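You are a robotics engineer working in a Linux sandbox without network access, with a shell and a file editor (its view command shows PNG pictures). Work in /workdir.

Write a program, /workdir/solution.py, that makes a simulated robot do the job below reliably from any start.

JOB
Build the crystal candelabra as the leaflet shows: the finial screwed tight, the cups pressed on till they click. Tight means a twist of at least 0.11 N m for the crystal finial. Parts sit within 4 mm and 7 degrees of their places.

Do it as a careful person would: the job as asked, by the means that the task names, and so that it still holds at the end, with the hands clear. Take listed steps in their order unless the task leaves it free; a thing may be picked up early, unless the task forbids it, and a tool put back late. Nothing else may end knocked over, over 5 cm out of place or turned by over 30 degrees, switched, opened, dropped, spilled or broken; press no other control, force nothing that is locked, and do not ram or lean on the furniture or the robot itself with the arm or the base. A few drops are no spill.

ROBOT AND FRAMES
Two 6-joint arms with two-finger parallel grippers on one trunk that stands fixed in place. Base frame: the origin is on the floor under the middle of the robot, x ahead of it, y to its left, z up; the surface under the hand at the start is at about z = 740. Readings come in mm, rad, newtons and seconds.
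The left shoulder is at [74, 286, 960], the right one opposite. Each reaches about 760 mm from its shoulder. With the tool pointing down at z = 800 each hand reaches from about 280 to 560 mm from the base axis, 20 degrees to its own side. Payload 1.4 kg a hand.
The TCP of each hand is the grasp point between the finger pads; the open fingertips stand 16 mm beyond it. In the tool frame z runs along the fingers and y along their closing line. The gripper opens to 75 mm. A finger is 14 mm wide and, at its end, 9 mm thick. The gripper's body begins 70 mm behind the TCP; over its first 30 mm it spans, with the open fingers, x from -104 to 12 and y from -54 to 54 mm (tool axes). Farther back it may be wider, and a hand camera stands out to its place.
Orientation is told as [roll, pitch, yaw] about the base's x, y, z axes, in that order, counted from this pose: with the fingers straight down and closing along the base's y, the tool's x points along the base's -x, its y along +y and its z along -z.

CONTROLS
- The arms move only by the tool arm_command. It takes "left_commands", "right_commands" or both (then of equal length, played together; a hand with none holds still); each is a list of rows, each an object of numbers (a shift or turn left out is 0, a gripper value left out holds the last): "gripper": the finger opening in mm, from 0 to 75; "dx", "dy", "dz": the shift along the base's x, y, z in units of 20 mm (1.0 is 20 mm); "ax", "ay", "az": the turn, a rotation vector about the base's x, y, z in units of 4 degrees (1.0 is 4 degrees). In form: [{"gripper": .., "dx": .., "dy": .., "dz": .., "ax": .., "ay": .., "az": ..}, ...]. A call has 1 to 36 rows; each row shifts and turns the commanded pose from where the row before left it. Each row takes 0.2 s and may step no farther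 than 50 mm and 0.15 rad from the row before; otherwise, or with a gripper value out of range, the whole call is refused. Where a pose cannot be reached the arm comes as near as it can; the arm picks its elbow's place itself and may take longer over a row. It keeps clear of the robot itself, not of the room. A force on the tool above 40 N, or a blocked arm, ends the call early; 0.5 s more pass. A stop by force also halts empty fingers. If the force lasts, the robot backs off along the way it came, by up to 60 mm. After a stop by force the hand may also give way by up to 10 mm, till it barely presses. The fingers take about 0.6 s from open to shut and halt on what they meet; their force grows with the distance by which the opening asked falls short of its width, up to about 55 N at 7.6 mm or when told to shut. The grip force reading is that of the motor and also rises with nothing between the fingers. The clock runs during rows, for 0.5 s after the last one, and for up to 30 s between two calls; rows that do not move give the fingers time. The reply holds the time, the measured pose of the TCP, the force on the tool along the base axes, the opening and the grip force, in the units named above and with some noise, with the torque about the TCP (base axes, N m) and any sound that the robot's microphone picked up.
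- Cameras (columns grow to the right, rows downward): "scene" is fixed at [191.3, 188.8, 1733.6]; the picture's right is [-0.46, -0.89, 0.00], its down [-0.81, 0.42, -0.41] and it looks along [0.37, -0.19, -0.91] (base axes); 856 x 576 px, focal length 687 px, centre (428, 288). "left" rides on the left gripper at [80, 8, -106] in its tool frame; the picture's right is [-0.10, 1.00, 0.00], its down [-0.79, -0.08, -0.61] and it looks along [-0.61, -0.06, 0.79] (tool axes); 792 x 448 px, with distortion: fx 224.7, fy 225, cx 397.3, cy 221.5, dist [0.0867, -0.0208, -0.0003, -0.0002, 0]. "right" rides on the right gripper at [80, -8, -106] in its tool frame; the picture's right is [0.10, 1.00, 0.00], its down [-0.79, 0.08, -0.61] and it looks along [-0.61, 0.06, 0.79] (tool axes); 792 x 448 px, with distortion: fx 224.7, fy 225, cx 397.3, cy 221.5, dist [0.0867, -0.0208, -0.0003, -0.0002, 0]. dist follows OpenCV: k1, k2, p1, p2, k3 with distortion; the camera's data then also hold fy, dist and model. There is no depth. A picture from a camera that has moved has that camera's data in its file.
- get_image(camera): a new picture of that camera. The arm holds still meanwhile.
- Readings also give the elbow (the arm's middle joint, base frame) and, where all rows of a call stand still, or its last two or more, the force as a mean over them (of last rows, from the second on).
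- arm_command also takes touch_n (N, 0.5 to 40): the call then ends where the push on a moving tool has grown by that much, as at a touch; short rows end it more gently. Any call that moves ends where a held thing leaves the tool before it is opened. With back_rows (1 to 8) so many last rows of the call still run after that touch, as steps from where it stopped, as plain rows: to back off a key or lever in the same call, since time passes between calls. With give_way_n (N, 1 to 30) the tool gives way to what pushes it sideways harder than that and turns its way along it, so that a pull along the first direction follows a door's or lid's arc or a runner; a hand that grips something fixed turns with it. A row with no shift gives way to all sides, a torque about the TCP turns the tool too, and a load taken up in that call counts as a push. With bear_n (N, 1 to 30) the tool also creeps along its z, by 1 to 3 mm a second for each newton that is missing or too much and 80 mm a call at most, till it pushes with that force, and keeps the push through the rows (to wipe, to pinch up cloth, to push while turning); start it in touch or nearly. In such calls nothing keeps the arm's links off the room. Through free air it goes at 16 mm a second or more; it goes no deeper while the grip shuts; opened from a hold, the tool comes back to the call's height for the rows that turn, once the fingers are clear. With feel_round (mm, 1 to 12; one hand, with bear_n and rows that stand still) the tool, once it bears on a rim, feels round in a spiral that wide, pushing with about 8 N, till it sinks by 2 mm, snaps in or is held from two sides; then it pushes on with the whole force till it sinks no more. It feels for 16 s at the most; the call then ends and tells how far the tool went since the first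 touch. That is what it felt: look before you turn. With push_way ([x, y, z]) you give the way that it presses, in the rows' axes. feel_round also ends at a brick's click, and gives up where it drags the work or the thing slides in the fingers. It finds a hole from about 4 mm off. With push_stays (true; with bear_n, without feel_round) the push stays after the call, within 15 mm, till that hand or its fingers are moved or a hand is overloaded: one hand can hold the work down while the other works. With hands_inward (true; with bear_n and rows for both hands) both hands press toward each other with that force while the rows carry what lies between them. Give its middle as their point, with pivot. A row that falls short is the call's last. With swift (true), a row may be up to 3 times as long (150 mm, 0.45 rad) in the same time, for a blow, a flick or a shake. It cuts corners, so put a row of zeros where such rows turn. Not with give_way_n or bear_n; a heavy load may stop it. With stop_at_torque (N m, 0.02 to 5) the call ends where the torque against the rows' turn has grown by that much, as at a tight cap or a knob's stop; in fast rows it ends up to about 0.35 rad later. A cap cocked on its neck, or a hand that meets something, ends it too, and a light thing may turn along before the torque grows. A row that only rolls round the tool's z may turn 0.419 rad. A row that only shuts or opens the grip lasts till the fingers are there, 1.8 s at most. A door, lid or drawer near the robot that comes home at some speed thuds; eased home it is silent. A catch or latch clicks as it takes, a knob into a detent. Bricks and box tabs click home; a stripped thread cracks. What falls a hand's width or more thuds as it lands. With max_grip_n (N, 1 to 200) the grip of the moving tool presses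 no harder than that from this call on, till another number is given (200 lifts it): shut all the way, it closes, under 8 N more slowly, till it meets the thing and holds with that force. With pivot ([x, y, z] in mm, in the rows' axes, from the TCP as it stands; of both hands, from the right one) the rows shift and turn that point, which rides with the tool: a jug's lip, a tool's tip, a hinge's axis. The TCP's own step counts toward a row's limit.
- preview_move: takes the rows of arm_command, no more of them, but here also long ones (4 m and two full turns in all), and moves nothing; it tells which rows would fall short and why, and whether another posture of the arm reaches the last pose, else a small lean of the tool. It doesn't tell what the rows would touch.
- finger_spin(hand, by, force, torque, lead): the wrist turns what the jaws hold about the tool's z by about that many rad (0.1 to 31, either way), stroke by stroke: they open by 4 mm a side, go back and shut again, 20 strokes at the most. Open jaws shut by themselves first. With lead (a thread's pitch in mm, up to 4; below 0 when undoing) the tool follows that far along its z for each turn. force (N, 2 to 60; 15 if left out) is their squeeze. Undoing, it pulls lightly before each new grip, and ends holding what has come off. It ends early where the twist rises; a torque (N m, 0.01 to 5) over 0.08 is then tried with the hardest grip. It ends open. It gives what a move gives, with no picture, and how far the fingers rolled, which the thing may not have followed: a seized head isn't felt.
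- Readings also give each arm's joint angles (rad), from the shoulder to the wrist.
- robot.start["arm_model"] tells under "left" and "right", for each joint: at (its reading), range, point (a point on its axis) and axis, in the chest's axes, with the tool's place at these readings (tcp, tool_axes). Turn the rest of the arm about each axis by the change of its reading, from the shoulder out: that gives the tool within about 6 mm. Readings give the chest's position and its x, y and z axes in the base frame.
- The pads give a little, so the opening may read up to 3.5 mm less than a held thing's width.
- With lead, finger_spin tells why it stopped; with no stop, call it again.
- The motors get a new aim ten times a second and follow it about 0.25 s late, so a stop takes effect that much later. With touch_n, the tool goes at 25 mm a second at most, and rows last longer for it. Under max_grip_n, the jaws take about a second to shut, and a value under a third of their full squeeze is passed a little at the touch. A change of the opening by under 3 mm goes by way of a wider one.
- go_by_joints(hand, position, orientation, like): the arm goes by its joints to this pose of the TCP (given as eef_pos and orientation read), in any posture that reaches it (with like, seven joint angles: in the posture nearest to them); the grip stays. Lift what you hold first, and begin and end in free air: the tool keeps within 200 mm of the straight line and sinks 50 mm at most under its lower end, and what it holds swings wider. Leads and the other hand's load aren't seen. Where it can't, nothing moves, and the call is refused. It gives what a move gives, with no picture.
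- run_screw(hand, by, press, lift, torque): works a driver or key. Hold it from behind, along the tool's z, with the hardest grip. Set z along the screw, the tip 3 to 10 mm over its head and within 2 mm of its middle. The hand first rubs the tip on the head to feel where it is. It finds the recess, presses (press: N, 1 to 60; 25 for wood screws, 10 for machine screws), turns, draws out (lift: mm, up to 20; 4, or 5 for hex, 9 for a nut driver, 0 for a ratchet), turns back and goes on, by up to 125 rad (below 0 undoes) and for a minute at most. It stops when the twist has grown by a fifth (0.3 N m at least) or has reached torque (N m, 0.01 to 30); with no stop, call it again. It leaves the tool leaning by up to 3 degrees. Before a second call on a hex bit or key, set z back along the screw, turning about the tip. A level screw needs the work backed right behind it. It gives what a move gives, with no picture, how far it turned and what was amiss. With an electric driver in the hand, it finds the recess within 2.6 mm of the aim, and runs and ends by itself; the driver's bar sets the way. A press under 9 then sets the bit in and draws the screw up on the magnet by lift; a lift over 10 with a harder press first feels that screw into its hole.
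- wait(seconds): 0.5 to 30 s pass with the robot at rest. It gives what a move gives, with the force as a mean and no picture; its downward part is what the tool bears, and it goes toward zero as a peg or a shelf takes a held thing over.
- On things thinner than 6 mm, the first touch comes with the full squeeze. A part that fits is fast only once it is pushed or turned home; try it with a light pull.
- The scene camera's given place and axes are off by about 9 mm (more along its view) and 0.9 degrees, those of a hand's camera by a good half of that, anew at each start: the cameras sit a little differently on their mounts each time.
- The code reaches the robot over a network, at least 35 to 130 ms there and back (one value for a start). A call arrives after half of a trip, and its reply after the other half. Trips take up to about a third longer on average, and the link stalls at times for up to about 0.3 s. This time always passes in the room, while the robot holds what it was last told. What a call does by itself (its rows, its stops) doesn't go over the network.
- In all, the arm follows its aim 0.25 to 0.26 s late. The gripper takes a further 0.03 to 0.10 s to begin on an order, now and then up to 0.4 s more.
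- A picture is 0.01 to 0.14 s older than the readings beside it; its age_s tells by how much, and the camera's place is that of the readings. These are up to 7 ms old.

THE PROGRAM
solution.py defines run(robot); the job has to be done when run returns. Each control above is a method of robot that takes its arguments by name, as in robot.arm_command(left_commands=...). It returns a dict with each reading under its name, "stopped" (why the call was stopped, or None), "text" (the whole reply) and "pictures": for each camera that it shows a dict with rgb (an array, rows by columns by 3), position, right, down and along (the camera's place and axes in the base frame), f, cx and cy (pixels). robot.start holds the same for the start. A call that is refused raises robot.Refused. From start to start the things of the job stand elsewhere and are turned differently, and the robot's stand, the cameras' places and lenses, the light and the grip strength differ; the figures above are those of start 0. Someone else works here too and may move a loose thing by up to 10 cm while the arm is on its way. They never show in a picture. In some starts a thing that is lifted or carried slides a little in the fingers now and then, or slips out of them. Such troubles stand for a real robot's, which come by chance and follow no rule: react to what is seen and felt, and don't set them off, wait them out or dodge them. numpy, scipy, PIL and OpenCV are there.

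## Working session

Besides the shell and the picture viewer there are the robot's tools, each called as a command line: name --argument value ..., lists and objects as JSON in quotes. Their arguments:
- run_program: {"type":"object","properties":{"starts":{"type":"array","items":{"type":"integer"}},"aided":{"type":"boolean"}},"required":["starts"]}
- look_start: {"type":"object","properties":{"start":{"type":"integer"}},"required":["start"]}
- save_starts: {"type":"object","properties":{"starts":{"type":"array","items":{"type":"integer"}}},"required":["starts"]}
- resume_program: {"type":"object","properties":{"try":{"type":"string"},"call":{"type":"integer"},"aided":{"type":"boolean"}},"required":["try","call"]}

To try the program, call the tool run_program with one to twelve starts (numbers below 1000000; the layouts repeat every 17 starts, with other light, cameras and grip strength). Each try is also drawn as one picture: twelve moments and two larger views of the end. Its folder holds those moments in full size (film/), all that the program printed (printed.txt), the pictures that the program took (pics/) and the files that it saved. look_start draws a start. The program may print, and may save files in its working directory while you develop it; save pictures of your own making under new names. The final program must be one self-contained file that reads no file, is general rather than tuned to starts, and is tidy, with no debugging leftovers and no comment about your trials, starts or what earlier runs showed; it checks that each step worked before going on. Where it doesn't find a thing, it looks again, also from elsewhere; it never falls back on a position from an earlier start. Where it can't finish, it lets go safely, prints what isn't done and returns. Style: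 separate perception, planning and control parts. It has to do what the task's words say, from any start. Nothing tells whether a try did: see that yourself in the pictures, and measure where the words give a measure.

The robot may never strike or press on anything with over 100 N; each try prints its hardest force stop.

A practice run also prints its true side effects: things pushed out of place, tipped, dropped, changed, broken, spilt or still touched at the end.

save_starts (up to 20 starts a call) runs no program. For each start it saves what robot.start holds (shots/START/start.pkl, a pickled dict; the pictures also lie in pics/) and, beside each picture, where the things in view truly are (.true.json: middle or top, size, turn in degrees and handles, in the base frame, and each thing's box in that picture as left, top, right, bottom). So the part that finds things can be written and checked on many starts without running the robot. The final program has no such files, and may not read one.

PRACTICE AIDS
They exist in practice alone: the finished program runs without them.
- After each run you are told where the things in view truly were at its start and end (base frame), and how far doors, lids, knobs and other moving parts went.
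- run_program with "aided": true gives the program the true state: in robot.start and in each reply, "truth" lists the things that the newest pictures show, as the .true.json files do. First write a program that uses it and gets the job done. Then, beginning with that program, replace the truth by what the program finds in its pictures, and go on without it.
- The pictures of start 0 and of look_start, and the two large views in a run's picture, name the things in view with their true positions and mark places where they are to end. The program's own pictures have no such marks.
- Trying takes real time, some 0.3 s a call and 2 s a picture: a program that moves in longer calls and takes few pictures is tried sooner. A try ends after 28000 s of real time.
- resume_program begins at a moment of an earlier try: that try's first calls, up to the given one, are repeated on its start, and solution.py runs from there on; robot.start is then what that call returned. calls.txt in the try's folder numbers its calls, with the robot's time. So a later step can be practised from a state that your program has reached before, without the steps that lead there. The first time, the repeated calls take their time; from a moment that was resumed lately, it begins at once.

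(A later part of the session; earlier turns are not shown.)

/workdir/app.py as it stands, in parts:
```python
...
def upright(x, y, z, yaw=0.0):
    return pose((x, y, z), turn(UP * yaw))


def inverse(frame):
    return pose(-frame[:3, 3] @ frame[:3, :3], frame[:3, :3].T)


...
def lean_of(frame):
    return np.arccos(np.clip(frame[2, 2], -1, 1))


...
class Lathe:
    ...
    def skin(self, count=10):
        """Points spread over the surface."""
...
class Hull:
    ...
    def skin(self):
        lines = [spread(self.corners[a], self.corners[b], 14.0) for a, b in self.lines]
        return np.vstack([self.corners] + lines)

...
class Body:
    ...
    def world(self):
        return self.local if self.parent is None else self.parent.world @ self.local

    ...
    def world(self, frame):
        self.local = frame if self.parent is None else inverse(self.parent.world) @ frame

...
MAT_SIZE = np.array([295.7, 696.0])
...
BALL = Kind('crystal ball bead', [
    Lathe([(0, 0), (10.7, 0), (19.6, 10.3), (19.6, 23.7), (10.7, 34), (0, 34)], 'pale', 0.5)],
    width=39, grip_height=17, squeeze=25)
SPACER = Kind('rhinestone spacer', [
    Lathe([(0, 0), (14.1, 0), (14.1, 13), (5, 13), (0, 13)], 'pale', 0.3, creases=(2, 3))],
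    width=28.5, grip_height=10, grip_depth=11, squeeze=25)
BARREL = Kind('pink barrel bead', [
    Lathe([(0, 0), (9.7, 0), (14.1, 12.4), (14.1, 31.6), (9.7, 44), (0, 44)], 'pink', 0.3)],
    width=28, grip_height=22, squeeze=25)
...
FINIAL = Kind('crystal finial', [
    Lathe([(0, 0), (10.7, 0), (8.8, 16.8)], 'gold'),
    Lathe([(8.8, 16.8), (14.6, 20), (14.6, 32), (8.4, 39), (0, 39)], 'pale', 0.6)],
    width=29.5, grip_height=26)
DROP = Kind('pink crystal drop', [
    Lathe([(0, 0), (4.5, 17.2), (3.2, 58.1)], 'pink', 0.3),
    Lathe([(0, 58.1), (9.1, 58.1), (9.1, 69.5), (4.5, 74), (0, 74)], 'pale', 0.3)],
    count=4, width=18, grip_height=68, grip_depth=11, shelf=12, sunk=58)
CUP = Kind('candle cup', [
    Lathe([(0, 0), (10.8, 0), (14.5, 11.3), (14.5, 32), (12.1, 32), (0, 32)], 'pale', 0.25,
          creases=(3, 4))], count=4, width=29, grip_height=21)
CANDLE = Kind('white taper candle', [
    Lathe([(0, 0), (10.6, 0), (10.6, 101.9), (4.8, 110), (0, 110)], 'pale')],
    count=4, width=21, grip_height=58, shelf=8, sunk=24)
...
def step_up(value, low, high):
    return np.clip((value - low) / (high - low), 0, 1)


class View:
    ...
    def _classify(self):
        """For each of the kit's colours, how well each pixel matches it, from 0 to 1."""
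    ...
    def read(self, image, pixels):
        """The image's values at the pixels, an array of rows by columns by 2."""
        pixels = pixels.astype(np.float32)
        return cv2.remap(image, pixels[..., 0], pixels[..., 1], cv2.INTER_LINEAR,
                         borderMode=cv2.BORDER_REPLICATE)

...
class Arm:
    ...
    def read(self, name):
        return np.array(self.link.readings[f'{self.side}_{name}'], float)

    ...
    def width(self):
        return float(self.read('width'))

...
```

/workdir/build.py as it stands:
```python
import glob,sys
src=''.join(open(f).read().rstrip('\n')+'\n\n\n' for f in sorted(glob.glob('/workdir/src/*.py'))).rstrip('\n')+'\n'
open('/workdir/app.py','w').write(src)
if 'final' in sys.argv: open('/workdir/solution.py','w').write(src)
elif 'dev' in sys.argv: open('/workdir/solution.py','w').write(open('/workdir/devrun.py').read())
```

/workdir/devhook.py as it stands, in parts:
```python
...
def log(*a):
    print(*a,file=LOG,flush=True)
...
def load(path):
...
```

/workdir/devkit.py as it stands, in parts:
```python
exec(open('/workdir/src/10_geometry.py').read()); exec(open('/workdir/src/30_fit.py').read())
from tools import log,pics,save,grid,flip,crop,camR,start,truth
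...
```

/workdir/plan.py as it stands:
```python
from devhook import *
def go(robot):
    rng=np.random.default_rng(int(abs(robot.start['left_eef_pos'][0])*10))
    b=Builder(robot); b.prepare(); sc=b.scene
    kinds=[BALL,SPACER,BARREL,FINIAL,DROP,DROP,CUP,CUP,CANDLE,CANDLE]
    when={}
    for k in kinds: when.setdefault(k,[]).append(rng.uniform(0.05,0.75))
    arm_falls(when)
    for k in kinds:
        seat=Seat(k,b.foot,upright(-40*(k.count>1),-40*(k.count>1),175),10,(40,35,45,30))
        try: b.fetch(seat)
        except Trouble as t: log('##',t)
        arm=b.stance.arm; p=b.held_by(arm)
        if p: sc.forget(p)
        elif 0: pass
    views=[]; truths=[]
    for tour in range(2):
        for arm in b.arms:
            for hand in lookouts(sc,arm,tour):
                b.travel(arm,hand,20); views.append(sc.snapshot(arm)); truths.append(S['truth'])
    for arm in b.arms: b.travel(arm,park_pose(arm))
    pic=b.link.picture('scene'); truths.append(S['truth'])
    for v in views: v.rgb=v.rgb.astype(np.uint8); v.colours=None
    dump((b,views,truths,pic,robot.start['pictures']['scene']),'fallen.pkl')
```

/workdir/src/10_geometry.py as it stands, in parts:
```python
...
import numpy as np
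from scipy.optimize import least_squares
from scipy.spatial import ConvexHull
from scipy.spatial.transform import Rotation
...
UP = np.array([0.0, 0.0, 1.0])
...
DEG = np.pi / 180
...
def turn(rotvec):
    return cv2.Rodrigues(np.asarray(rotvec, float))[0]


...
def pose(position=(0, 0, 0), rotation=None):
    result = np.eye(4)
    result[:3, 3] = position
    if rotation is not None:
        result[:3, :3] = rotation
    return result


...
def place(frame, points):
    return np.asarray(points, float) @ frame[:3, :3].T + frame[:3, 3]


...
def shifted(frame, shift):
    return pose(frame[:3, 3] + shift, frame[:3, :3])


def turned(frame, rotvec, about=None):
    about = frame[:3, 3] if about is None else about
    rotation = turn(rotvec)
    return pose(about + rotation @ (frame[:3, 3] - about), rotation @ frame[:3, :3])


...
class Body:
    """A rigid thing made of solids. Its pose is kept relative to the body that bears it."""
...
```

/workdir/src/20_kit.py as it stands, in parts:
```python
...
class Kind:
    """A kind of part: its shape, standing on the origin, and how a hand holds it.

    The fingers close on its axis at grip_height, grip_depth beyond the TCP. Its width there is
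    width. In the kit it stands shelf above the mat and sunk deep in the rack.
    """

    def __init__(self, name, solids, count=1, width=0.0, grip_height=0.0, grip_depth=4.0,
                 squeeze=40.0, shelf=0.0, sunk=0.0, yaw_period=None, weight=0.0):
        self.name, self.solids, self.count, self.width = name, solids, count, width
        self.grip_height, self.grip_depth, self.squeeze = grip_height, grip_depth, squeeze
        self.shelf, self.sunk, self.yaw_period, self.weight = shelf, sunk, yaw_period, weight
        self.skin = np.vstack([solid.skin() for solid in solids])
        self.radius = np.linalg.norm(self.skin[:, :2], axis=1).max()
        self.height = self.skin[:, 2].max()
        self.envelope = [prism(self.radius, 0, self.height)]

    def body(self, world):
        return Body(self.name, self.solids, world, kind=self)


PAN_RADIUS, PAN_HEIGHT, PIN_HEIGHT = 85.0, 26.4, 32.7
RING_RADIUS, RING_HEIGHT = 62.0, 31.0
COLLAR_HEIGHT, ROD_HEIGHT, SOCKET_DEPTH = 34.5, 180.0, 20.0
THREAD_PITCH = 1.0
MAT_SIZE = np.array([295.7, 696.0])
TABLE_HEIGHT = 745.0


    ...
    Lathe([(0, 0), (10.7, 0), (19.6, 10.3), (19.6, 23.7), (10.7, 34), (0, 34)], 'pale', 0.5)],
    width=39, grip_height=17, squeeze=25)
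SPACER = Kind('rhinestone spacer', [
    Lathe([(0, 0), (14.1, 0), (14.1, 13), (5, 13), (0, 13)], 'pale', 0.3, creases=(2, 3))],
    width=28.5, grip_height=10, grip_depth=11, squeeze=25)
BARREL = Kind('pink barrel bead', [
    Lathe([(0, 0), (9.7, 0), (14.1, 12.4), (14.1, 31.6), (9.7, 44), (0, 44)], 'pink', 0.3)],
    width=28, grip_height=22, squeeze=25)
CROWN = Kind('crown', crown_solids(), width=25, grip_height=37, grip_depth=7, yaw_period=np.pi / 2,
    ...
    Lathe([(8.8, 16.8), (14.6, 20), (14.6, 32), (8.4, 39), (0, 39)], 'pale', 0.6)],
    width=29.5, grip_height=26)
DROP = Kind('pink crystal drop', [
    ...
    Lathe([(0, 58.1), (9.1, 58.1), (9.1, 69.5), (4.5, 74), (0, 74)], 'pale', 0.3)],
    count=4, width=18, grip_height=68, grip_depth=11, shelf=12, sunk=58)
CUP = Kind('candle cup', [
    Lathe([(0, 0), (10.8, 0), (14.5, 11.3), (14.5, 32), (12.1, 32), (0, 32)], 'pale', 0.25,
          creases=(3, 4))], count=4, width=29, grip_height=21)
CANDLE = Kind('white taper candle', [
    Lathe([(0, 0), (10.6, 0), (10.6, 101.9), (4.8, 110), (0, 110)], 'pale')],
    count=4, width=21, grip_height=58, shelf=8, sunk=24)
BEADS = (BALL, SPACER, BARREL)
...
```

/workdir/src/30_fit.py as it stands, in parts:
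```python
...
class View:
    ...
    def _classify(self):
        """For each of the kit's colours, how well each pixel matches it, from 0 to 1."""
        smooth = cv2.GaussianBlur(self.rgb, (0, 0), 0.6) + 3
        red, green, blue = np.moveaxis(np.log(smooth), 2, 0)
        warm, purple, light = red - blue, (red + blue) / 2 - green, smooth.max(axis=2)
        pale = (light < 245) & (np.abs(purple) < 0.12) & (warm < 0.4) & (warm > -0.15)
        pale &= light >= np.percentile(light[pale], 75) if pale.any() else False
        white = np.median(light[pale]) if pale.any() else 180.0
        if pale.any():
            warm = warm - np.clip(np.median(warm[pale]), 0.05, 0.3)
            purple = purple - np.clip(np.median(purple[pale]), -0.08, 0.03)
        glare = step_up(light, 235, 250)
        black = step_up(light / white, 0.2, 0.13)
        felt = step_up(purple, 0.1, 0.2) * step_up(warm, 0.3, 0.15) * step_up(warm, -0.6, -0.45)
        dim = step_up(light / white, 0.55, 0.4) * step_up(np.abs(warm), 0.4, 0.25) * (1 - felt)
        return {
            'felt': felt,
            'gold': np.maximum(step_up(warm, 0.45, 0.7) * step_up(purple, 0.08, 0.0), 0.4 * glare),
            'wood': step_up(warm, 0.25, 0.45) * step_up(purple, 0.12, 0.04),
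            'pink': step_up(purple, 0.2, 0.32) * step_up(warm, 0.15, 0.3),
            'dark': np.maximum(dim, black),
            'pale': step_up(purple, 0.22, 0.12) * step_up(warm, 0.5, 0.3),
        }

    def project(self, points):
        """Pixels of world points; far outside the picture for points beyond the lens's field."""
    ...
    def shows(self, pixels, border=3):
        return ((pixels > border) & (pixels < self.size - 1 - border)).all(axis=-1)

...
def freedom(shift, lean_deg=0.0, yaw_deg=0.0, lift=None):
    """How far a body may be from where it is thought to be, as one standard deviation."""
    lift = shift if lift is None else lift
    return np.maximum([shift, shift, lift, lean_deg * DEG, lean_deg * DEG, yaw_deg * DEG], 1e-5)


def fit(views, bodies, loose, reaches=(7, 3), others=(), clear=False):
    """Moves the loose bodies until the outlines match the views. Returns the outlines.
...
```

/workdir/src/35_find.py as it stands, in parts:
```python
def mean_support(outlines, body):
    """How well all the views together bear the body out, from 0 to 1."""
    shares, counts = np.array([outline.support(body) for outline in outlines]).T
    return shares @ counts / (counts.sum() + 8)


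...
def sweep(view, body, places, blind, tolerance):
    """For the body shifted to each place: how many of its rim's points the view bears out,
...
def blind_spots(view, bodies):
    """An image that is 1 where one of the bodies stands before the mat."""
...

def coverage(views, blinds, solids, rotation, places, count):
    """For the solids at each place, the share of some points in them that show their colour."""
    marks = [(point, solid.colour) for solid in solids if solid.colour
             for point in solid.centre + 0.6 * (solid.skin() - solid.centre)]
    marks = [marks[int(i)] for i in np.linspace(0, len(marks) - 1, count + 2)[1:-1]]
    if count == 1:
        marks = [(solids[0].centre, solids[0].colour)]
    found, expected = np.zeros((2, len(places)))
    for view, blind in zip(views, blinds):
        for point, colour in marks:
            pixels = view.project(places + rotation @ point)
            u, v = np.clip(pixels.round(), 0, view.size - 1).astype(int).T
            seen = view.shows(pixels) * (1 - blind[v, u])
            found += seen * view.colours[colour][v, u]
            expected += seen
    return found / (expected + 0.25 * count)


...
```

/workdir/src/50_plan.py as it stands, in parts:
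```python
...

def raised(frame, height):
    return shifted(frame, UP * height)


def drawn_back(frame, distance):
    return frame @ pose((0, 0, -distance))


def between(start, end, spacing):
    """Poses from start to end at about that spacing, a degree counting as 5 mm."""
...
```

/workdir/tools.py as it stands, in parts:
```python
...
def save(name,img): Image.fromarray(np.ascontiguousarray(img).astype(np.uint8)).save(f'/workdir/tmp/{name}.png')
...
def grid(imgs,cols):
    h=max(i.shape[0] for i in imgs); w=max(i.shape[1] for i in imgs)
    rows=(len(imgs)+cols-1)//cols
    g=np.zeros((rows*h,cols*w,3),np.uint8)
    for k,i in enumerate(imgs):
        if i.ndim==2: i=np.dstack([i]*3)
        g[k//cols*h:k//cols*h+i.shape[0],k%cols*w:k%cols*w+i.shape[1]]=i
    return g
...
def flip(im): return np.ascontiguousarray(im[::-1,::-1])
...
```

```bash
cd /workdir && export OMP_NUM_THREADS=1 OPENBLAS_NUM_THREADS=1; cat dv.py | head -30; python3 -c "
from devhook import *
import tools
for r in ('027_start2','027_start3'):
    b,views,truths,pic,p0=load(f'runs/{r}/fallen.pkl')
    seen=[]
    for T in truths:
        for t in T:
            k=(t['name'],tuple(t['centre']))
            if k not in seen: seen.append(k); print(t['name'],t['centre'],t['tilt'],t['yaw'],t['size']) if t['tilt'] else None
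    print(len(views),len(seen))
    tools.save(r,tools.grid([tools.flip(views[i].rgb) for i in (2,3,8,9)],2))
"
```

```text
from app import *
from tools import start,truth,camR,save,grid,flip,crop
import glob,time,sys,pickle
np.set_printoptions(precision=2,suppress=True,linewidth=170)
U=np.r_[1,1,1,DEG,DEG,DEG]
def toolpose(rd,h): return pose(rd[h+'_eef_pos'],Rotation.from_euler('xyz',rd[h+'_orientation']).as_matrix()@FINGERS_DOWN)
def paint(o,k=2,box=None):
    im=cv2.resize(o.view.rgb.astype(np.uint8),None,fx=k,fy=k,interpolation=cv2.INTER_CUBIC)
    pts,e,w=o.misfit(.6)
    for (u,v),ww in zip(o.view.project(pts),w): cv2.circle(im,(int((u+.5)*k*8-4),int((v+.5)*k*8-4)),8,(0,255,0) if ww>.4 else (255,60,60),-1,cv2.LINE_AA,3)
    if box: im=im[max(box[1],0)*k:box[3]*k,max(box[0],0)*k:box[2]*k]
    return flip(im)
def draw(view,bodies,others=(),k=2,box=None,clear=False):
    o=Outline(view,bodies,others,clear=clear); o.search(3); return paint(o,k,box)
pink crystal drop [440.0, -81.0, 755.0] 84 -120.0 [18.0, 18.0, 74.0]
crystal finial [448.0, -127.0, 762.0] 90 124.0 [31.0, 31.0, 39.0]
candle cup [457.0, -165.0, 763.0] 90 -162.0 [29.0, 29.0, 32.0]
10 16
white taper candle [420.0, -141.0, 759.0] 90 -151.0 [21.0, 21.0, 110.0]
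pink crystal drop [474.0, -79.0, 755.0] 83 -145.0 [18.0, 18.0, 74.0]
candle cup [475.0, -124.0, 762.0] 90 6.0 [29.0, 29.0, 32.0]
10 16
```

View /workdir/tmp/027_start3.png

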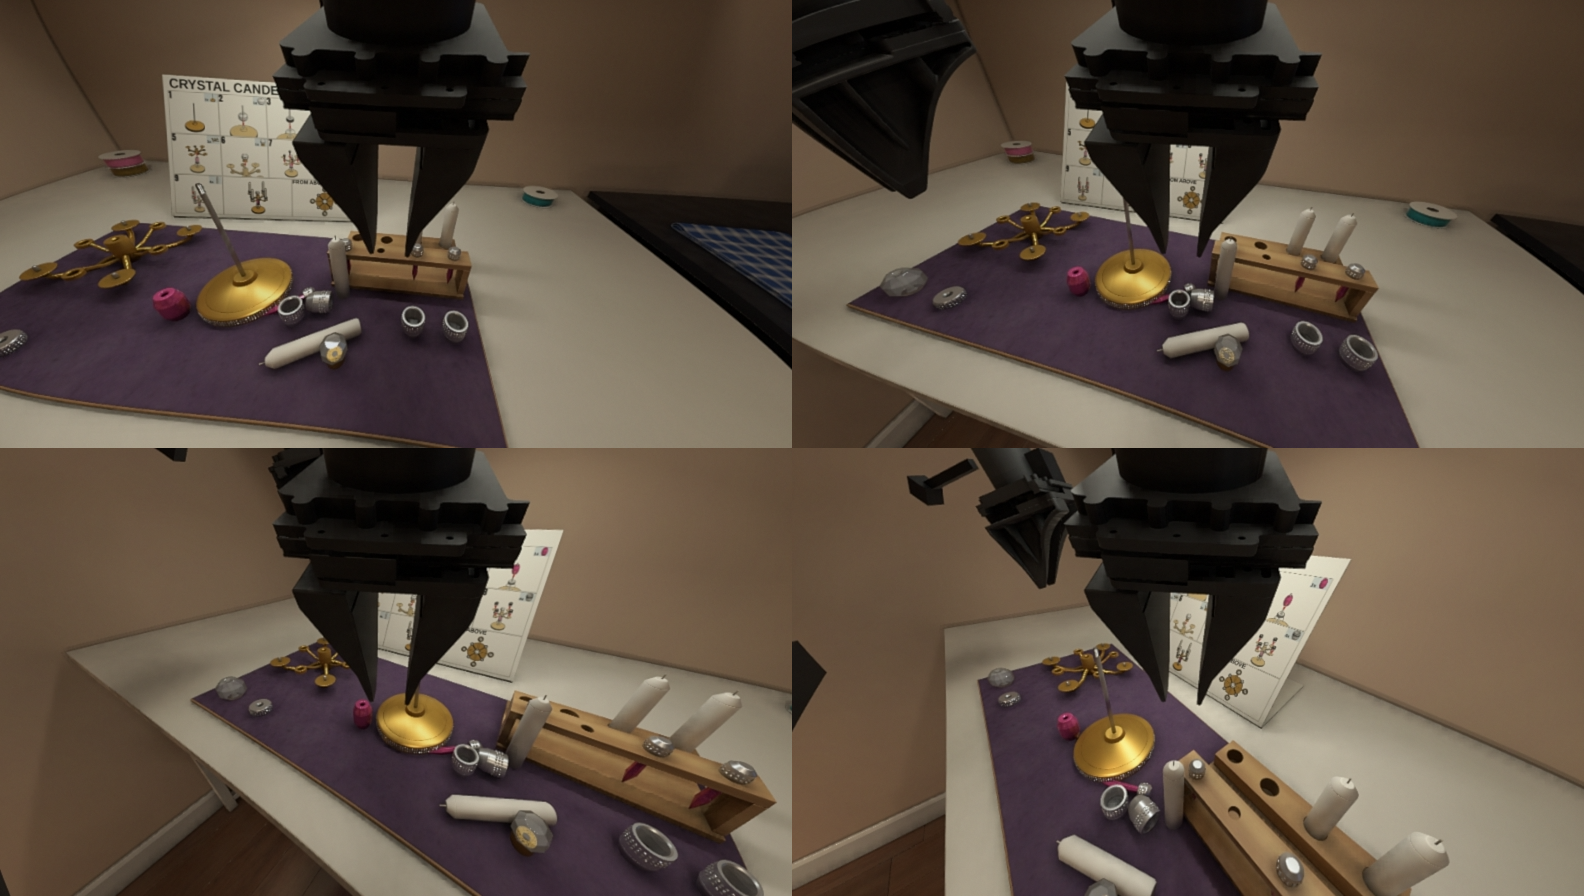

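```bash
cd /workdir && cp -r src /tmp/src_026
python3 - <<'EOF'
import re
p='src/20_kit.py'; s=open(p).read()
s=s.replace('''    The fingers close on its axis at grip_height, grip_depth beyond the TCP. Its width there is
    width. In the kit it stands shelf above the mat and sunk deep in the rack.
    """

    def __init__(self, name, solids, count=1, width=0.0, grip_height=0.0, grip_depth=4.0,
                 squeeze=40.0, shelf=0.0, sunk=0.0, yaw_period=None, weight=0.0):
        self.name, self.solids, self.count, self.width = name, solids, count, width
        self.grip_height, self.grip_depth, self.squeeze = grip_height, grip_depth, squeeze
        self.shelf, self.sunk, self.yaw_period, self.weight = shelf, sunk, yaw_period, weight
''','''    The fingers close on its axis at grip_height, grip_depth beyond the TCP. Its width there is
    width. In the kit it stands shelf above the mat and sunk deep in the rack. Rests lists the
    leans, in degrees, at which it can stay on the mat.
    """

    def __init__(self, name, solids, count=1, width=0.0, grip_height=0.0, grip_depth=4.0,
                 squeeze=40.0, shelf=0.0, sunk=0.0, yaw_period=None, weight=0.0, rests=(0,)):
        self.name, self.solids, self.count, self.width = name, solids, count, width
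        self.grip_height, self.grip_depth, self.squeeze = grip_height, grip_depth, squeeze
        self.shelf, self.sunk, self.yaw_period, self.weight = shelf, sunk, yaw_period, weight
        self.rests = np.array(rests) * DEG
''')
s=s.replace('''        return Body(self.name, self.solids, world, kind=self)
''','''        return Body(self.name, self.solids, world, kind=self)

    def resting(self, lean):
        """Its pose on a floor, with its middle over the origin and its top leaning towards x."""
        frame = pose(rotation=turn((0, lean, 0))) @ pose(-UP * self.height / 2)
        return raised(frame, -place(frame, self.skin)[:, 2].min())

    def flipped(self, frame):
        return frame @ pose(UP * self.height, turn((0, np.pi, 0)))
''')
s=s.replace("width=39, grip_height=17, squeeze=25)","width=39, grip_height=17, squeeze=25, rests=(0, 49, 90))")
s=s.replace("grip_height=10, grip_depth=11, squeeze=25)","grip_height=10, grip_depth=11, squeeze=25, rests=(0, 90))")
s=s.replace("width=28, grip_height=22, squeeze=25)","width=28, grip_height=22, squeeze=25, rests=(0, 90))")
s=s.replace("width=29.5, grip_height=26)","width=29.5, grip_height=26, rests=(0, 90, 180))")
s=s.replace("shelf=12, sunk=58)","shelf=12, sunk=58, rests=(84,))")
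s=s.replace("count=4, width=29, grip_height=21)","count=4, width=29, grip_height=21, rests=(0, 90, 180))")
s=s.replace("shelf=8, sunk=24)","shelf=8, sunk=24, rests=(0, 90))")
open(p,'w').write(s)

p='src/10_geometry.py'; s=open(p).read()
s=s.replace("from scipy.optimize import least_squares\n","")
s=s.replace('''def turned(frame''','''def raised(frame, height):
    return shifted(frame, UP * height)


def drawn_back(frame, distance):
    return frame @ pose((0, 0, -distance))


def turned(frame''')
open(p,'w').write(s)
p='src/50_plan.py'; s=open(p).read()
s=s.replace('''def raised(frame, height):
    return shifted(frame, UP * height)


def drawn_back(frame, distance):
    return frame @ pose((0, 0, -distance))


''','')
open(p,'w').write(s)
EOF
export OMP_NUM_THREADS=1 OPENBLAS_NUM_THREADS=1; python3 build.py dev; cat > t12.py <<'EOF'
from devhook import *
import tools
b,views,truths,pic,p0=load('runs/027_start3/fallen.pkl')
ims=[]
for i in (2,8):
    v=views[i]; rgb=v.rgb
    small=cv2.resize(rgb,None,fx=.25,fy=.25,interpolation=cv2.INTER_AREA)
    back=cv2.resize(cv2.medianBlur(small,19),rgb.shape[1::-1])
    d=np.abs(np.log((cv2.GaussianBlur(rgb.astype(np.float32),(0,0),1)+10)/(back+10.))).max(axis=2)
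    odd=step_up(d,0.08,0.25)
    v.rgb=rgb.astype(np.float32); c=v._classify()
    ims+=[tools.flip((odd*255).astype(np.uint8)),tools.flip((np.dstack([odd*c['pink'],odd*c['pale'],odd*c['pale']])*255).astype(np.uint8))]
tools.save('a',tools.grid(ims,2))
EOF
python3 t12.py
```

```text
(no output)
```

View /workdir/tmp/a.png

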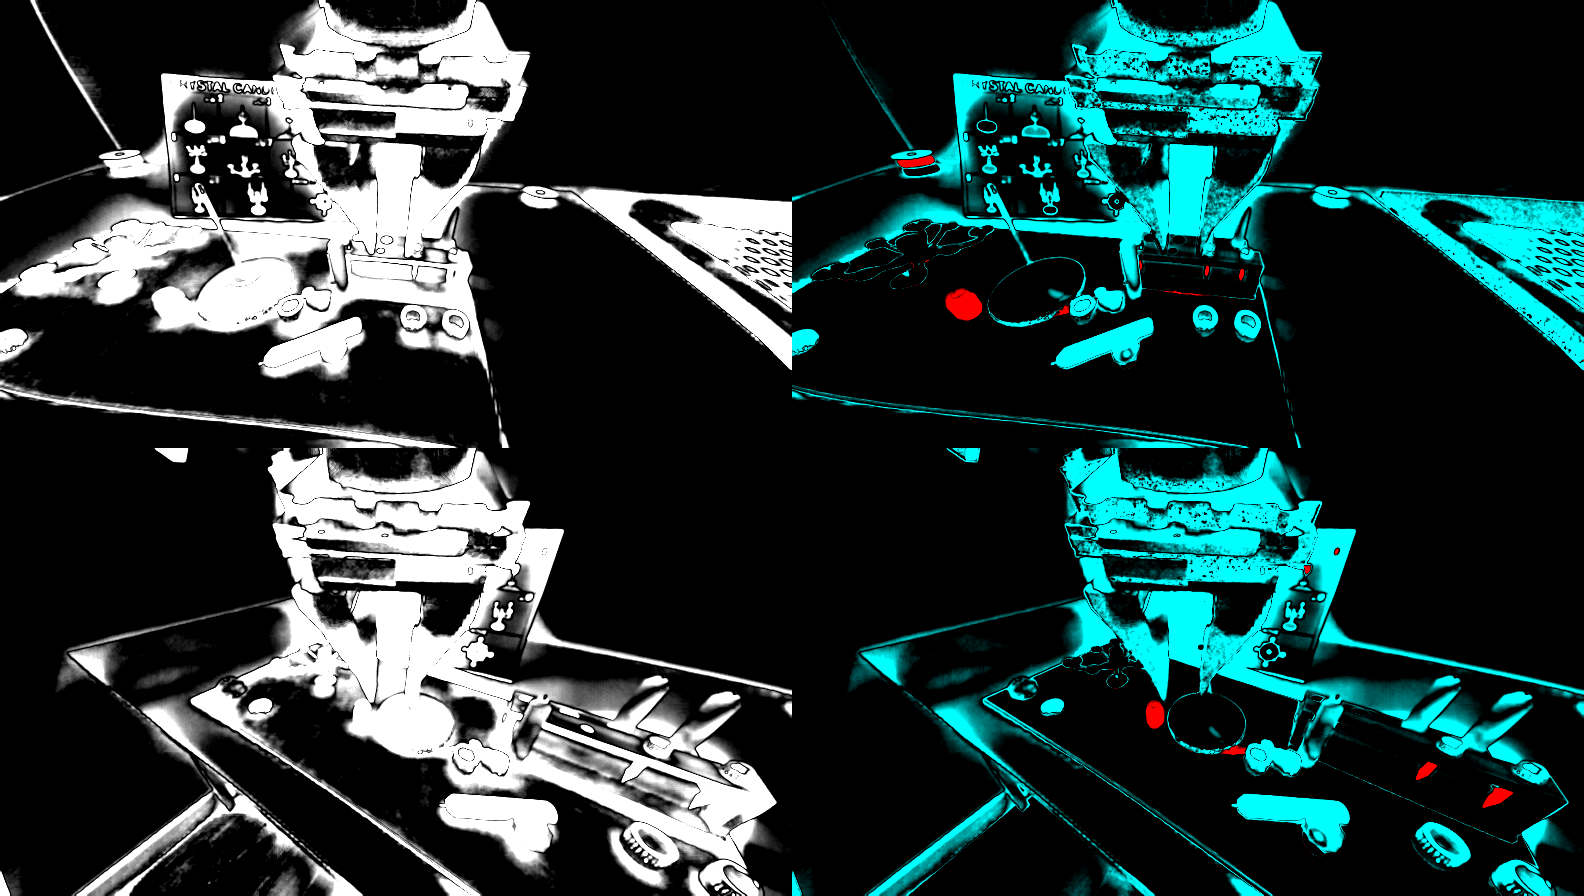

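```bash
cd /workdir && python3 - <<'EOF'
p='src/35_find.py'; s=open(p).read()
a=s.index('def coverage('); 
s=s[:a]+'''def coverage(views, blinds, marks, places):
    """For the marks, points with a colour each, shifted to each place: the share that show it."""
    found, expected = np.zeros((2, len(places)))
    for view, blind in zip(views, blinds):
        for point, colour in marks:
            pixels = view.project(places + point)
            u, v = np.clip(pixels.round(), 0, view.size - 1).astype(int).T
            seen = view.shows(pixels) * (1 - blind[v, u])
            found += seen * view.colours[colour][v, u]
            expected += seen
    return found / (expected + 0.25 * len(marks))


def marks_in(kind, frame, count):
    marks = [(point, solid.colour) for solid in kind.solids if solid.colour
             for point in place(frame, solid.centre + 0.6 * (solid.skin() - solid.centre))]
    return [marks[int(i)] for i in np.linspace(0, len(marks) - 1, count + 2)[1:-1]]


def grid_step(kind):
    return float(np.clip(kind.radius / 15, 3, 7))


def grid(kind, floor, area):
    """Places on the floor, within a half length and a half width of its origin."""
    x, y = np.meshgrid(*(np.arange(-half, half, grid_step(kind)) for half in area))
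    return place(floor, np.c_[x.ravel(), y.ravel(), np.zeros(x.size)])


def attitudes(kind, lean):
    """The poses that a thing of the kind can have over a place, with that lean."""
    if np.sin(lean) > 0.1:
        yaws = np.arange(0, 2 * np.pi, 10 / kind.height)
    else:
        yaws = np.arange(0, kind.yaw_period or 1e-6, grid_step(kind) / kind.radius)
    return [upright(0, 0, 0, yaw) @ kind.resting(lean) for yaw in yaws]


def likely_poses(views, blinds, kind, places, frames):
    """Of a kind's poses over the places, those that suit the views best, each with its score."""
    if len(frames) > 1:
        main = max(kind.solids, key=lambda solid: solid.radius) if kind is FINIAL else kind.solids[0]
        middle = UP * place(frames[0], main.centre)[2]
        fitting = coverage(views, blinds, [(middle, main.colour)], places)
        if main.colour == 'pale':
            fitting *= coverage(views, blinds, [(middle, 'odd')], places)
        places = places[np.argsort(-fitting)[:700]]
    count = 24 if kind.yaw_period else 8
    covered = np.array([coverage(views, blinds, marks_in(kind, frame, count), places)
                        for frame in frames])
    least = 0.22 if kind.sunk else 0.3
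    if len(frames) > 1:
        least = np.sort(covered, axis=None)[-40 if kind.yaw_period else -3000]
    guesses = []
    for frame, likely in zip(frames, covered >= least):
        if likely.any():
            origins = places[likely] + frame[:3, 3]
            found, expected = np.sum([sweep(view, kind.body(frame), origins, blind,
                                            0.55 * grid_step(kind))
                                      for view, blind in zip(views, blinds)], axis=0)
            scores = found / (expected + 12)
            guesses += [(scores[i], pose(origins[i], frame[:3, :3])) for i in np.argsort(-scores)[:900]]
    return sorted(guesses, key=lambda guess: -guess[0])


def alike(kind, a, b):
    """Whether two poses of a thing are too close to be worth trying both."""
    apart = place(a, UP * kind.height / 2) - place(b, UP * kind.height / 2)
    return np.linalg.norm(apart) < np.clip(kind.radius, 14, 40) and a[:3, 2] @ b[:3, 2] > 0.9


def candidates(views, blinds, kind, places, others, lean=0.0):
    """Bodies of the kind, with that lean on one of the places, each with how well it is seen."""
    frames = attitudes(kind, lean)
    results, tried = [], []
    for score, frame in likely_poses(views, blinds, kind, places, frames):
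        if len(results) >= 3 * kind.count + 4 or score < 0.12:
            break
        if not any(alike(kind, frame, other) for other in tried):
            body = kind.body(frame)
            slack = freedom(grid_step(kind), 0, 5 * (len(frames) > 1), lift=0)
            outlines = fit(views, [body], {body: slack}, (6, 3), others)
            results.append(((score + mean_support(outlines, body)) / 2, body))
            tried += [frame, body.world]
    return results


def slips_of(part):
    """Poses in the hand that a part may have after sliding down or swinging between the pads."""
    hand = part.parent.world
    moves = ((4, 0), (8, 0), (12, 0), (17, 0), (23, 0), (0, 8), (0, -8), (0, 18), (0, -18), (8, 8), (8, -8))
    return [inverse(hand) @ raised(turned(part.world, hand[:3, 1] * swung * DEG, hand[:3, 3]), -slid)
            for slid, swung in moves]
'''
open(p,'w').write(s)
p='src/30_fit.py'; s=open(p).read()
s=s.replace('''        return {
            'felt': felt,''','''        coarse = cv2.resize(np.uint8(self.rgb), None, fx=0.25, fy=0.25, interpolation=cv2.INTER_AREA)
        around = cv2.resize(cv2.medianBlur(coarse, 19), tuple(self.size)).astype(np.float32)
        return {
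            'odd': step_up(np.abs(np.log((smooth + 7) / (around + 10))).max(axis=2), 0.08, 0.25),
            'felt': felt,''')
s=s.replace('''"""For each of the kit's colours, how well each pixel matches it, from 0 to 1."""''','''"""For each of the kit's colours, how well each pixel matches it, from 0 to 1.

        Odd is whatever stands out from its surroundings.
        """''')
open(p,'w').write(s)
EOF
export OMP_NUM_THREADS=1 OPENBLAS_NUM_THREADS=1; python3 build.py dev; cat > t12.py <<'EOF'
from devhook import *
import tools
for r in ('027_start2','027_start3'):
    b,views,truths,pic,p0=load(f'runs/{r}/fallen.pkl'); sc=b.scene
    T={(t['name'],tuple(t['centre'])):t for x in truths for t in x}.values()
    off=b.foot.position+UP*90-np.array([t['centre'] for t in T if 'foot' in t['name']][0])
    views=views[:4] if len(sys.argv)<2 else views[4:]
    for v in views: v.rgb=v.rgb.astype(np.float32); v.colours=v._classify()
    blinds=[blind_spots(v,sc.things) for v in views]
    for kind in (BALL,SPACER,BARREL,FINIAL,DROP,CUP,CANDLE):
        t0=time.process_time(); res=[]
        for lean in kind.rests: res+=candidates(views,blinds,kind,grid(kind,sc.mat.world,MAT_SIZE/2+40),sc.things,lean)
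        print(r,kind.name,'cpu %.1f'%(time.process_time()-t0))
        for s,body in sorted(res,key=lambda x:-x[0])[:3+kind.count]:
            c=place(body.world,UP*kind.height/2)-off; t=min(T,key=lambda t:np.linalg.norm(t['centre']-c)); a=body.world[:3,2]
            print('   %.2f'%s,'lean %3.0f az %4.0f'%(lean_of(body.world)/DEG,np.arctan2(a[1],a[0])/DEG),c,t['name'].split()[-1],t['tilt'],c-t['centre'])
EOF
python3 t12.py
```

```text
027_start2 crystal ball bead cpu 7.0
   0.60 lean   0 az -149 [380.89 285.77 765.  ] bead 0 [1.89 1.77 0.  ]
   0.41 lean   0 az   90 [ 450.09 -163.4   765.  ] cup 90 [-6.91  1.6   2.  ]
   0.40 lean  90 az  109 [ 459.72 -161.86  767.6 ] cup 90 [2.72 3.14 4.6 ]
   0.40 lean  90 az  -89 [ 459.58 -162.91  767.6 ] cup 90 [2.58 2.09 4.6 ]
027_start2 rhinestone spacer cpu 3.9
   0.60 lean   0 az -151 [386.32 208.69 754.5 ] spacer 0 [1.32 1.69 0.5 ]
   0.50 lean  90 az  -61 [ 460.44 -170.99  762.1 ] cup 90 [ 3.44 -5.99 -0.9 ]
   0.49 lean  90 az   39 [ 453.93 -122.16  762.1 ] finial 90 [5.93 4.84 0.1 ]
   0.48 lean  90 az  177 [ 453.64 -122.32  762.1 ] finial 90 [5.64 4.68 0.1 ]
027_start2 pink barrel bead cpu 2.3
   0.51 lean   0 az -178 [384.74 138.84 770.  ] bead 0 [1.74 0.84 0.  ]
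   0.33 lean  90 az   64 [389.83 153.39 762.1 ] bead 0 [ 6.83 15.39 -7.9 ]
   0.32 lean  90 az -114 [389.79 153.26 762.1 ] bead 0 [ 6.79 15.26 -7.9 ]
   0.28 lean  90 az -177 [395.88 139.6  762.1 ] bead 0 [12.88  1.6  -7.9 ]
027_start2 crystal finial cpu 8.4
   0.60 lean  90 az   35 [ 447.54 -125.96  762.6 ] finial 90 [-0.46  1.04  0.6 ]
   0.47 lean   0 az  164 [ 451.78 -215.6   767.5 ] cup 0 [-0.22  2.4   3.5 ]
   0.45 lean  90 az    0 [ 446.29 -122.71  762.6 ] finial 90 [-1.71  4.29  0.6 ]
   0.41 lean  90 az   70 [ 450.33 -128.78  762.6 ] finial 90 [ 2.33 -1.78  0.6 ]
027_start2 pink crystal drop cpu 6.5
   0.45 lean  84 az  149 [439.5  -79.82 754.84] drop 84 [-0.5   1.18 -0.16]
   0.35 lean  84 az -174 [444.49 -64.09 754.84] drop 84 [ 4.49 16.91 -0.16]
   0.31 lean  84 az  -32 [461.6  -94.07 754.84] drop 84 [ 21.6  -13.07  -0.16]
   0.26 lean  84 az -103 [459.45 -89.91 754.84] drop 84 [19.45 -8.91 -0.16]
   0.25 lean  84 az   79 [385.32 176.59 754.84] spacer 0 [  0.32 -30.41   0.84]
   0.24 lean  84 az  100 [396.64 185.79 754.84] spacer 0 [ 11.64 -21.21   0.84]
   0.22 lean  84 az  -68 [444.44 -89.41 754.84] drop 84 [ 4.44 -8.41 -0.16]
027_start2 candle cup cpu 8.0
   0.60 lean  90 az  -72 [ 456.84 -163.14  762.5 ] cup 90 [-0.16  1.86 -0.5 ]
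   0.41 lean   0 az -106 [ 454.51 -161.98  764.  ] cup 90 [-2.49  3.02  1.  ]
   0.41 lean   0 az  -60 [383.68 281.91 764.  ] bead 0 [ 4.68 -2.09 -1.  ]
   0.40 lean  90 az  155 [ 461.11 -165.44  762.5 ] cup 90 [ 4.11 -0.44 -0.5 ]
   0.40 lean 180 az  -35 [378.68 290.83 764.  ] bead 0 [-0.32  6.83 -1.  ]
   0.40 lean 180 az   35 [ 456.61 -163.83  764.  ] cup 90 [-0.39  1.17  1.  ]
   0.39 lean  90 az   77 [ 460.36 -165.23  762.5 ] cup 90 [ 3.36 -0.23 -0.5 ]
027_start2 white taper candle cpu 7.0
   0.58 lean   0 az   54 [ 481.96 -109.55  803.  ] candle 0 [-0.04  1.45 -0.  ]
   0.45 lean   0 az  112 [ 498.9 -167.2  803. ] candle 0 [-1.1  1.8 -0. ]
   0.38 lean   0 az  -44 [ 605.45 -323.77  803.  ] candle 0 [-2.55  2.23 -8.  ]
   0.33 lean   0 az   78 [ 473.32 -113.24  803.  ] candle 0 [-8.68 -2.24 -0.  ]
   0.31 lean   0 az   60 [ 462.96 -165.    803.  ] candle 0 [-37.04   4.    -0.  ]
   0.30 lean   0 az -131 [ 500.06 -106.35  803.  ] candle 0 [18.06  4.65 -0.  ]
   0.30 lean   0 az   62 [ 454.06 -117.22  803.  ] candle 0 [-27.94  -6.22  -0.  ]
027_start3 crystal ball bead cpu 7.5
   0.67 lean   0 az   29 [379.16 289.47 765.  ] bead 0 [-7.84 -2.53 -0.  ]
   0.48 lean  90 az  -72 [ 476.9  -121.03  767.6 ] cup 90 [1.9  2.97 5.6 ]
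   0.46 lean  90 az  105 [ 477.31 -121.09  767.6 ] cup 90 [2.31 2.91 5.6 ]
   0.46 lean   0 az    3 [ 470.46 -121.83  765.  ] cup 90 [-4.54  2.17  3.  ]
027_start3 rhinestone spacer cpu 3.8
   0.69 lean   0 az -143 [381.27 217.95 754.5 ] spacer 0 [-5.73 -2.05  0.5 ]
   0.46 lean   0 az   28 [ 482.81 -125.78  754.5 ] cup 90 [ 7.81 -1.78 -7.5 ]
   0.45 lean  90 az   46 [ 403.99 -108.28  762.1 ] candle 90 [-16.01  32.72   3.1 ]
   0.44 lean  90 az -136 [ 403.82 -108.54  762.1 ] candle 90 [-16.18  32.46   3.1 ]
027_start3 pink barrel bead cpu 3.4
   0.69 lean   0 az  175 [445.13  60.   770.  ] bead 0 [-1.87 -1.   -0.  ]
   0.46 lean  90 az  -46 [451.31  53.55 762.1 ] bead 0 [ 4.31 -7.45 -7.9 ]
   0.46 lean  90 az  -20 [454.3   56.58 762.1 ] bead 0 [ 7.3  -4.42 -7.9 ]
   0.46 lean  90 az  133 [451.3   53.52 762.1 ] bead 0 [ 4.3  -7.48 -7.9 ]
027_start3 crystal finial cpu 8.1
   0.59 lean   0 az   43 [ 410.93 -169.6   767.5 ] finial 0 [ 2.93 -1.6   0.5 ]
   0.50 lean   0 az  170 [ 460.07 -260.28  767.5 ] drop 0 [-74.93  -0.28 -29.5 ]
   0.44 lean   0 az  170 [ 460.98 -315.01  767.5 ] drop 0 [-74.02  -0.01 -29.5 ]
   0.42 lean   0 az -140 [455.1  -94.96 767.5 ] cup 0 [1.1  0.04 3.5 ]
027_start3 pink crystal drop cpu 6.0
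   0.48 lean  84 az  -54 [475.56 -79.   754.84] drop 83 [ 1.56 -0.   -0.16]
   0.36 lean  84 az  123 [461.31 -58.63 754.84] drop 83 [-12.69  20.37  -0.16]
   0.34 lean  84 az  128 [471.26 -73.75 754.84] drop 83 [-2.74  5.25 -0.16]
   0.34 lean  84 az  -62 [462.9  -61.1  754.84] drop 83 [-11.1   17.9   -0.16]
   0.31 lean  84 az  -65 [480.54 -89.99 754.84] drop 83 [  6.54 -10.99  -0.16]
   0.31 lean  84 az  -90 [461.31 -69.31 754.84] drop 83 [-12.69   9.69  -0.16]
   0.30 lean  84 az  -81 [462.15 -56.87 754.84] drop 83 [-11.85  22.13  -0.16]
027_start3 candle cup cpu 9.3
   0.53 lean   0 az -116 [455.18 -95.17 764.  ] cup 0 [ 1.18 -0.17 -0.  ]
   0.49 lean  90 az  -88 [ 477.85 -124.04  762.5 ] cup 90 [ 2.85 -0.04  0.5 ]
   0.47 lean 180 az  123 [384.4  287.95 764.  ] bead 0 [-2.6  -4.05 -1.  ]
   0.46 lean   0 az  155 [ 411.29 -169.39  764.  ] finial 0 [ 3.29 -1.39 -3.  ]
   0.46 lean 180 az   10 [381.22 218.28 764.  ] spacer 0 [-5.78 -1.72 10.  ]
   0.45 lean   0 az   -1 [382.21 285.85 764.  ] bead 0 [-4.79 -6.15 -1.  ]
   0.44 lean  90 az  114 [ 477.7  -124.31  762.5 ] cup 90 [ 2.7  -0.31  0.5 ]
027_start3 white taper candle cpu 9.4
   0.76 lean  90 az  120 [ 422.62 -141.91  758.6 ] candle 90 [ 2.62 -0.91 -0.4 ]
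   0.70 lean  90 az  -60 [ 425.85 -147.45  758.6 ] candle 90 [ 5.85 -6.45 -0.4 ]
   0.56 lean   0 az   25 [ 504.57 -148.32  803.  ] candle 0 [ 2.57  0.68 -0.  ]
   0.53 lean  90 az  -60 [ 432.28 -158.54  758.6 ] candle 90 [ 12.28 -17.54  -0.4 ]
   0.53 lean  90 az  120 [ 414.58 -128.05  758.6 ] candle 90 [-5.42 12.95 -0.4 ]
   0.52 lean  90 az  -60 [ 418.   -134.02  758.6 ] candle 90 [-2.    6.98 -0.4 ]
   0.52 lean  90 az  120 [ 429.86 -154.41  758.6 ] candle 90 [  9.86 -13.41  -0.4 ]
```

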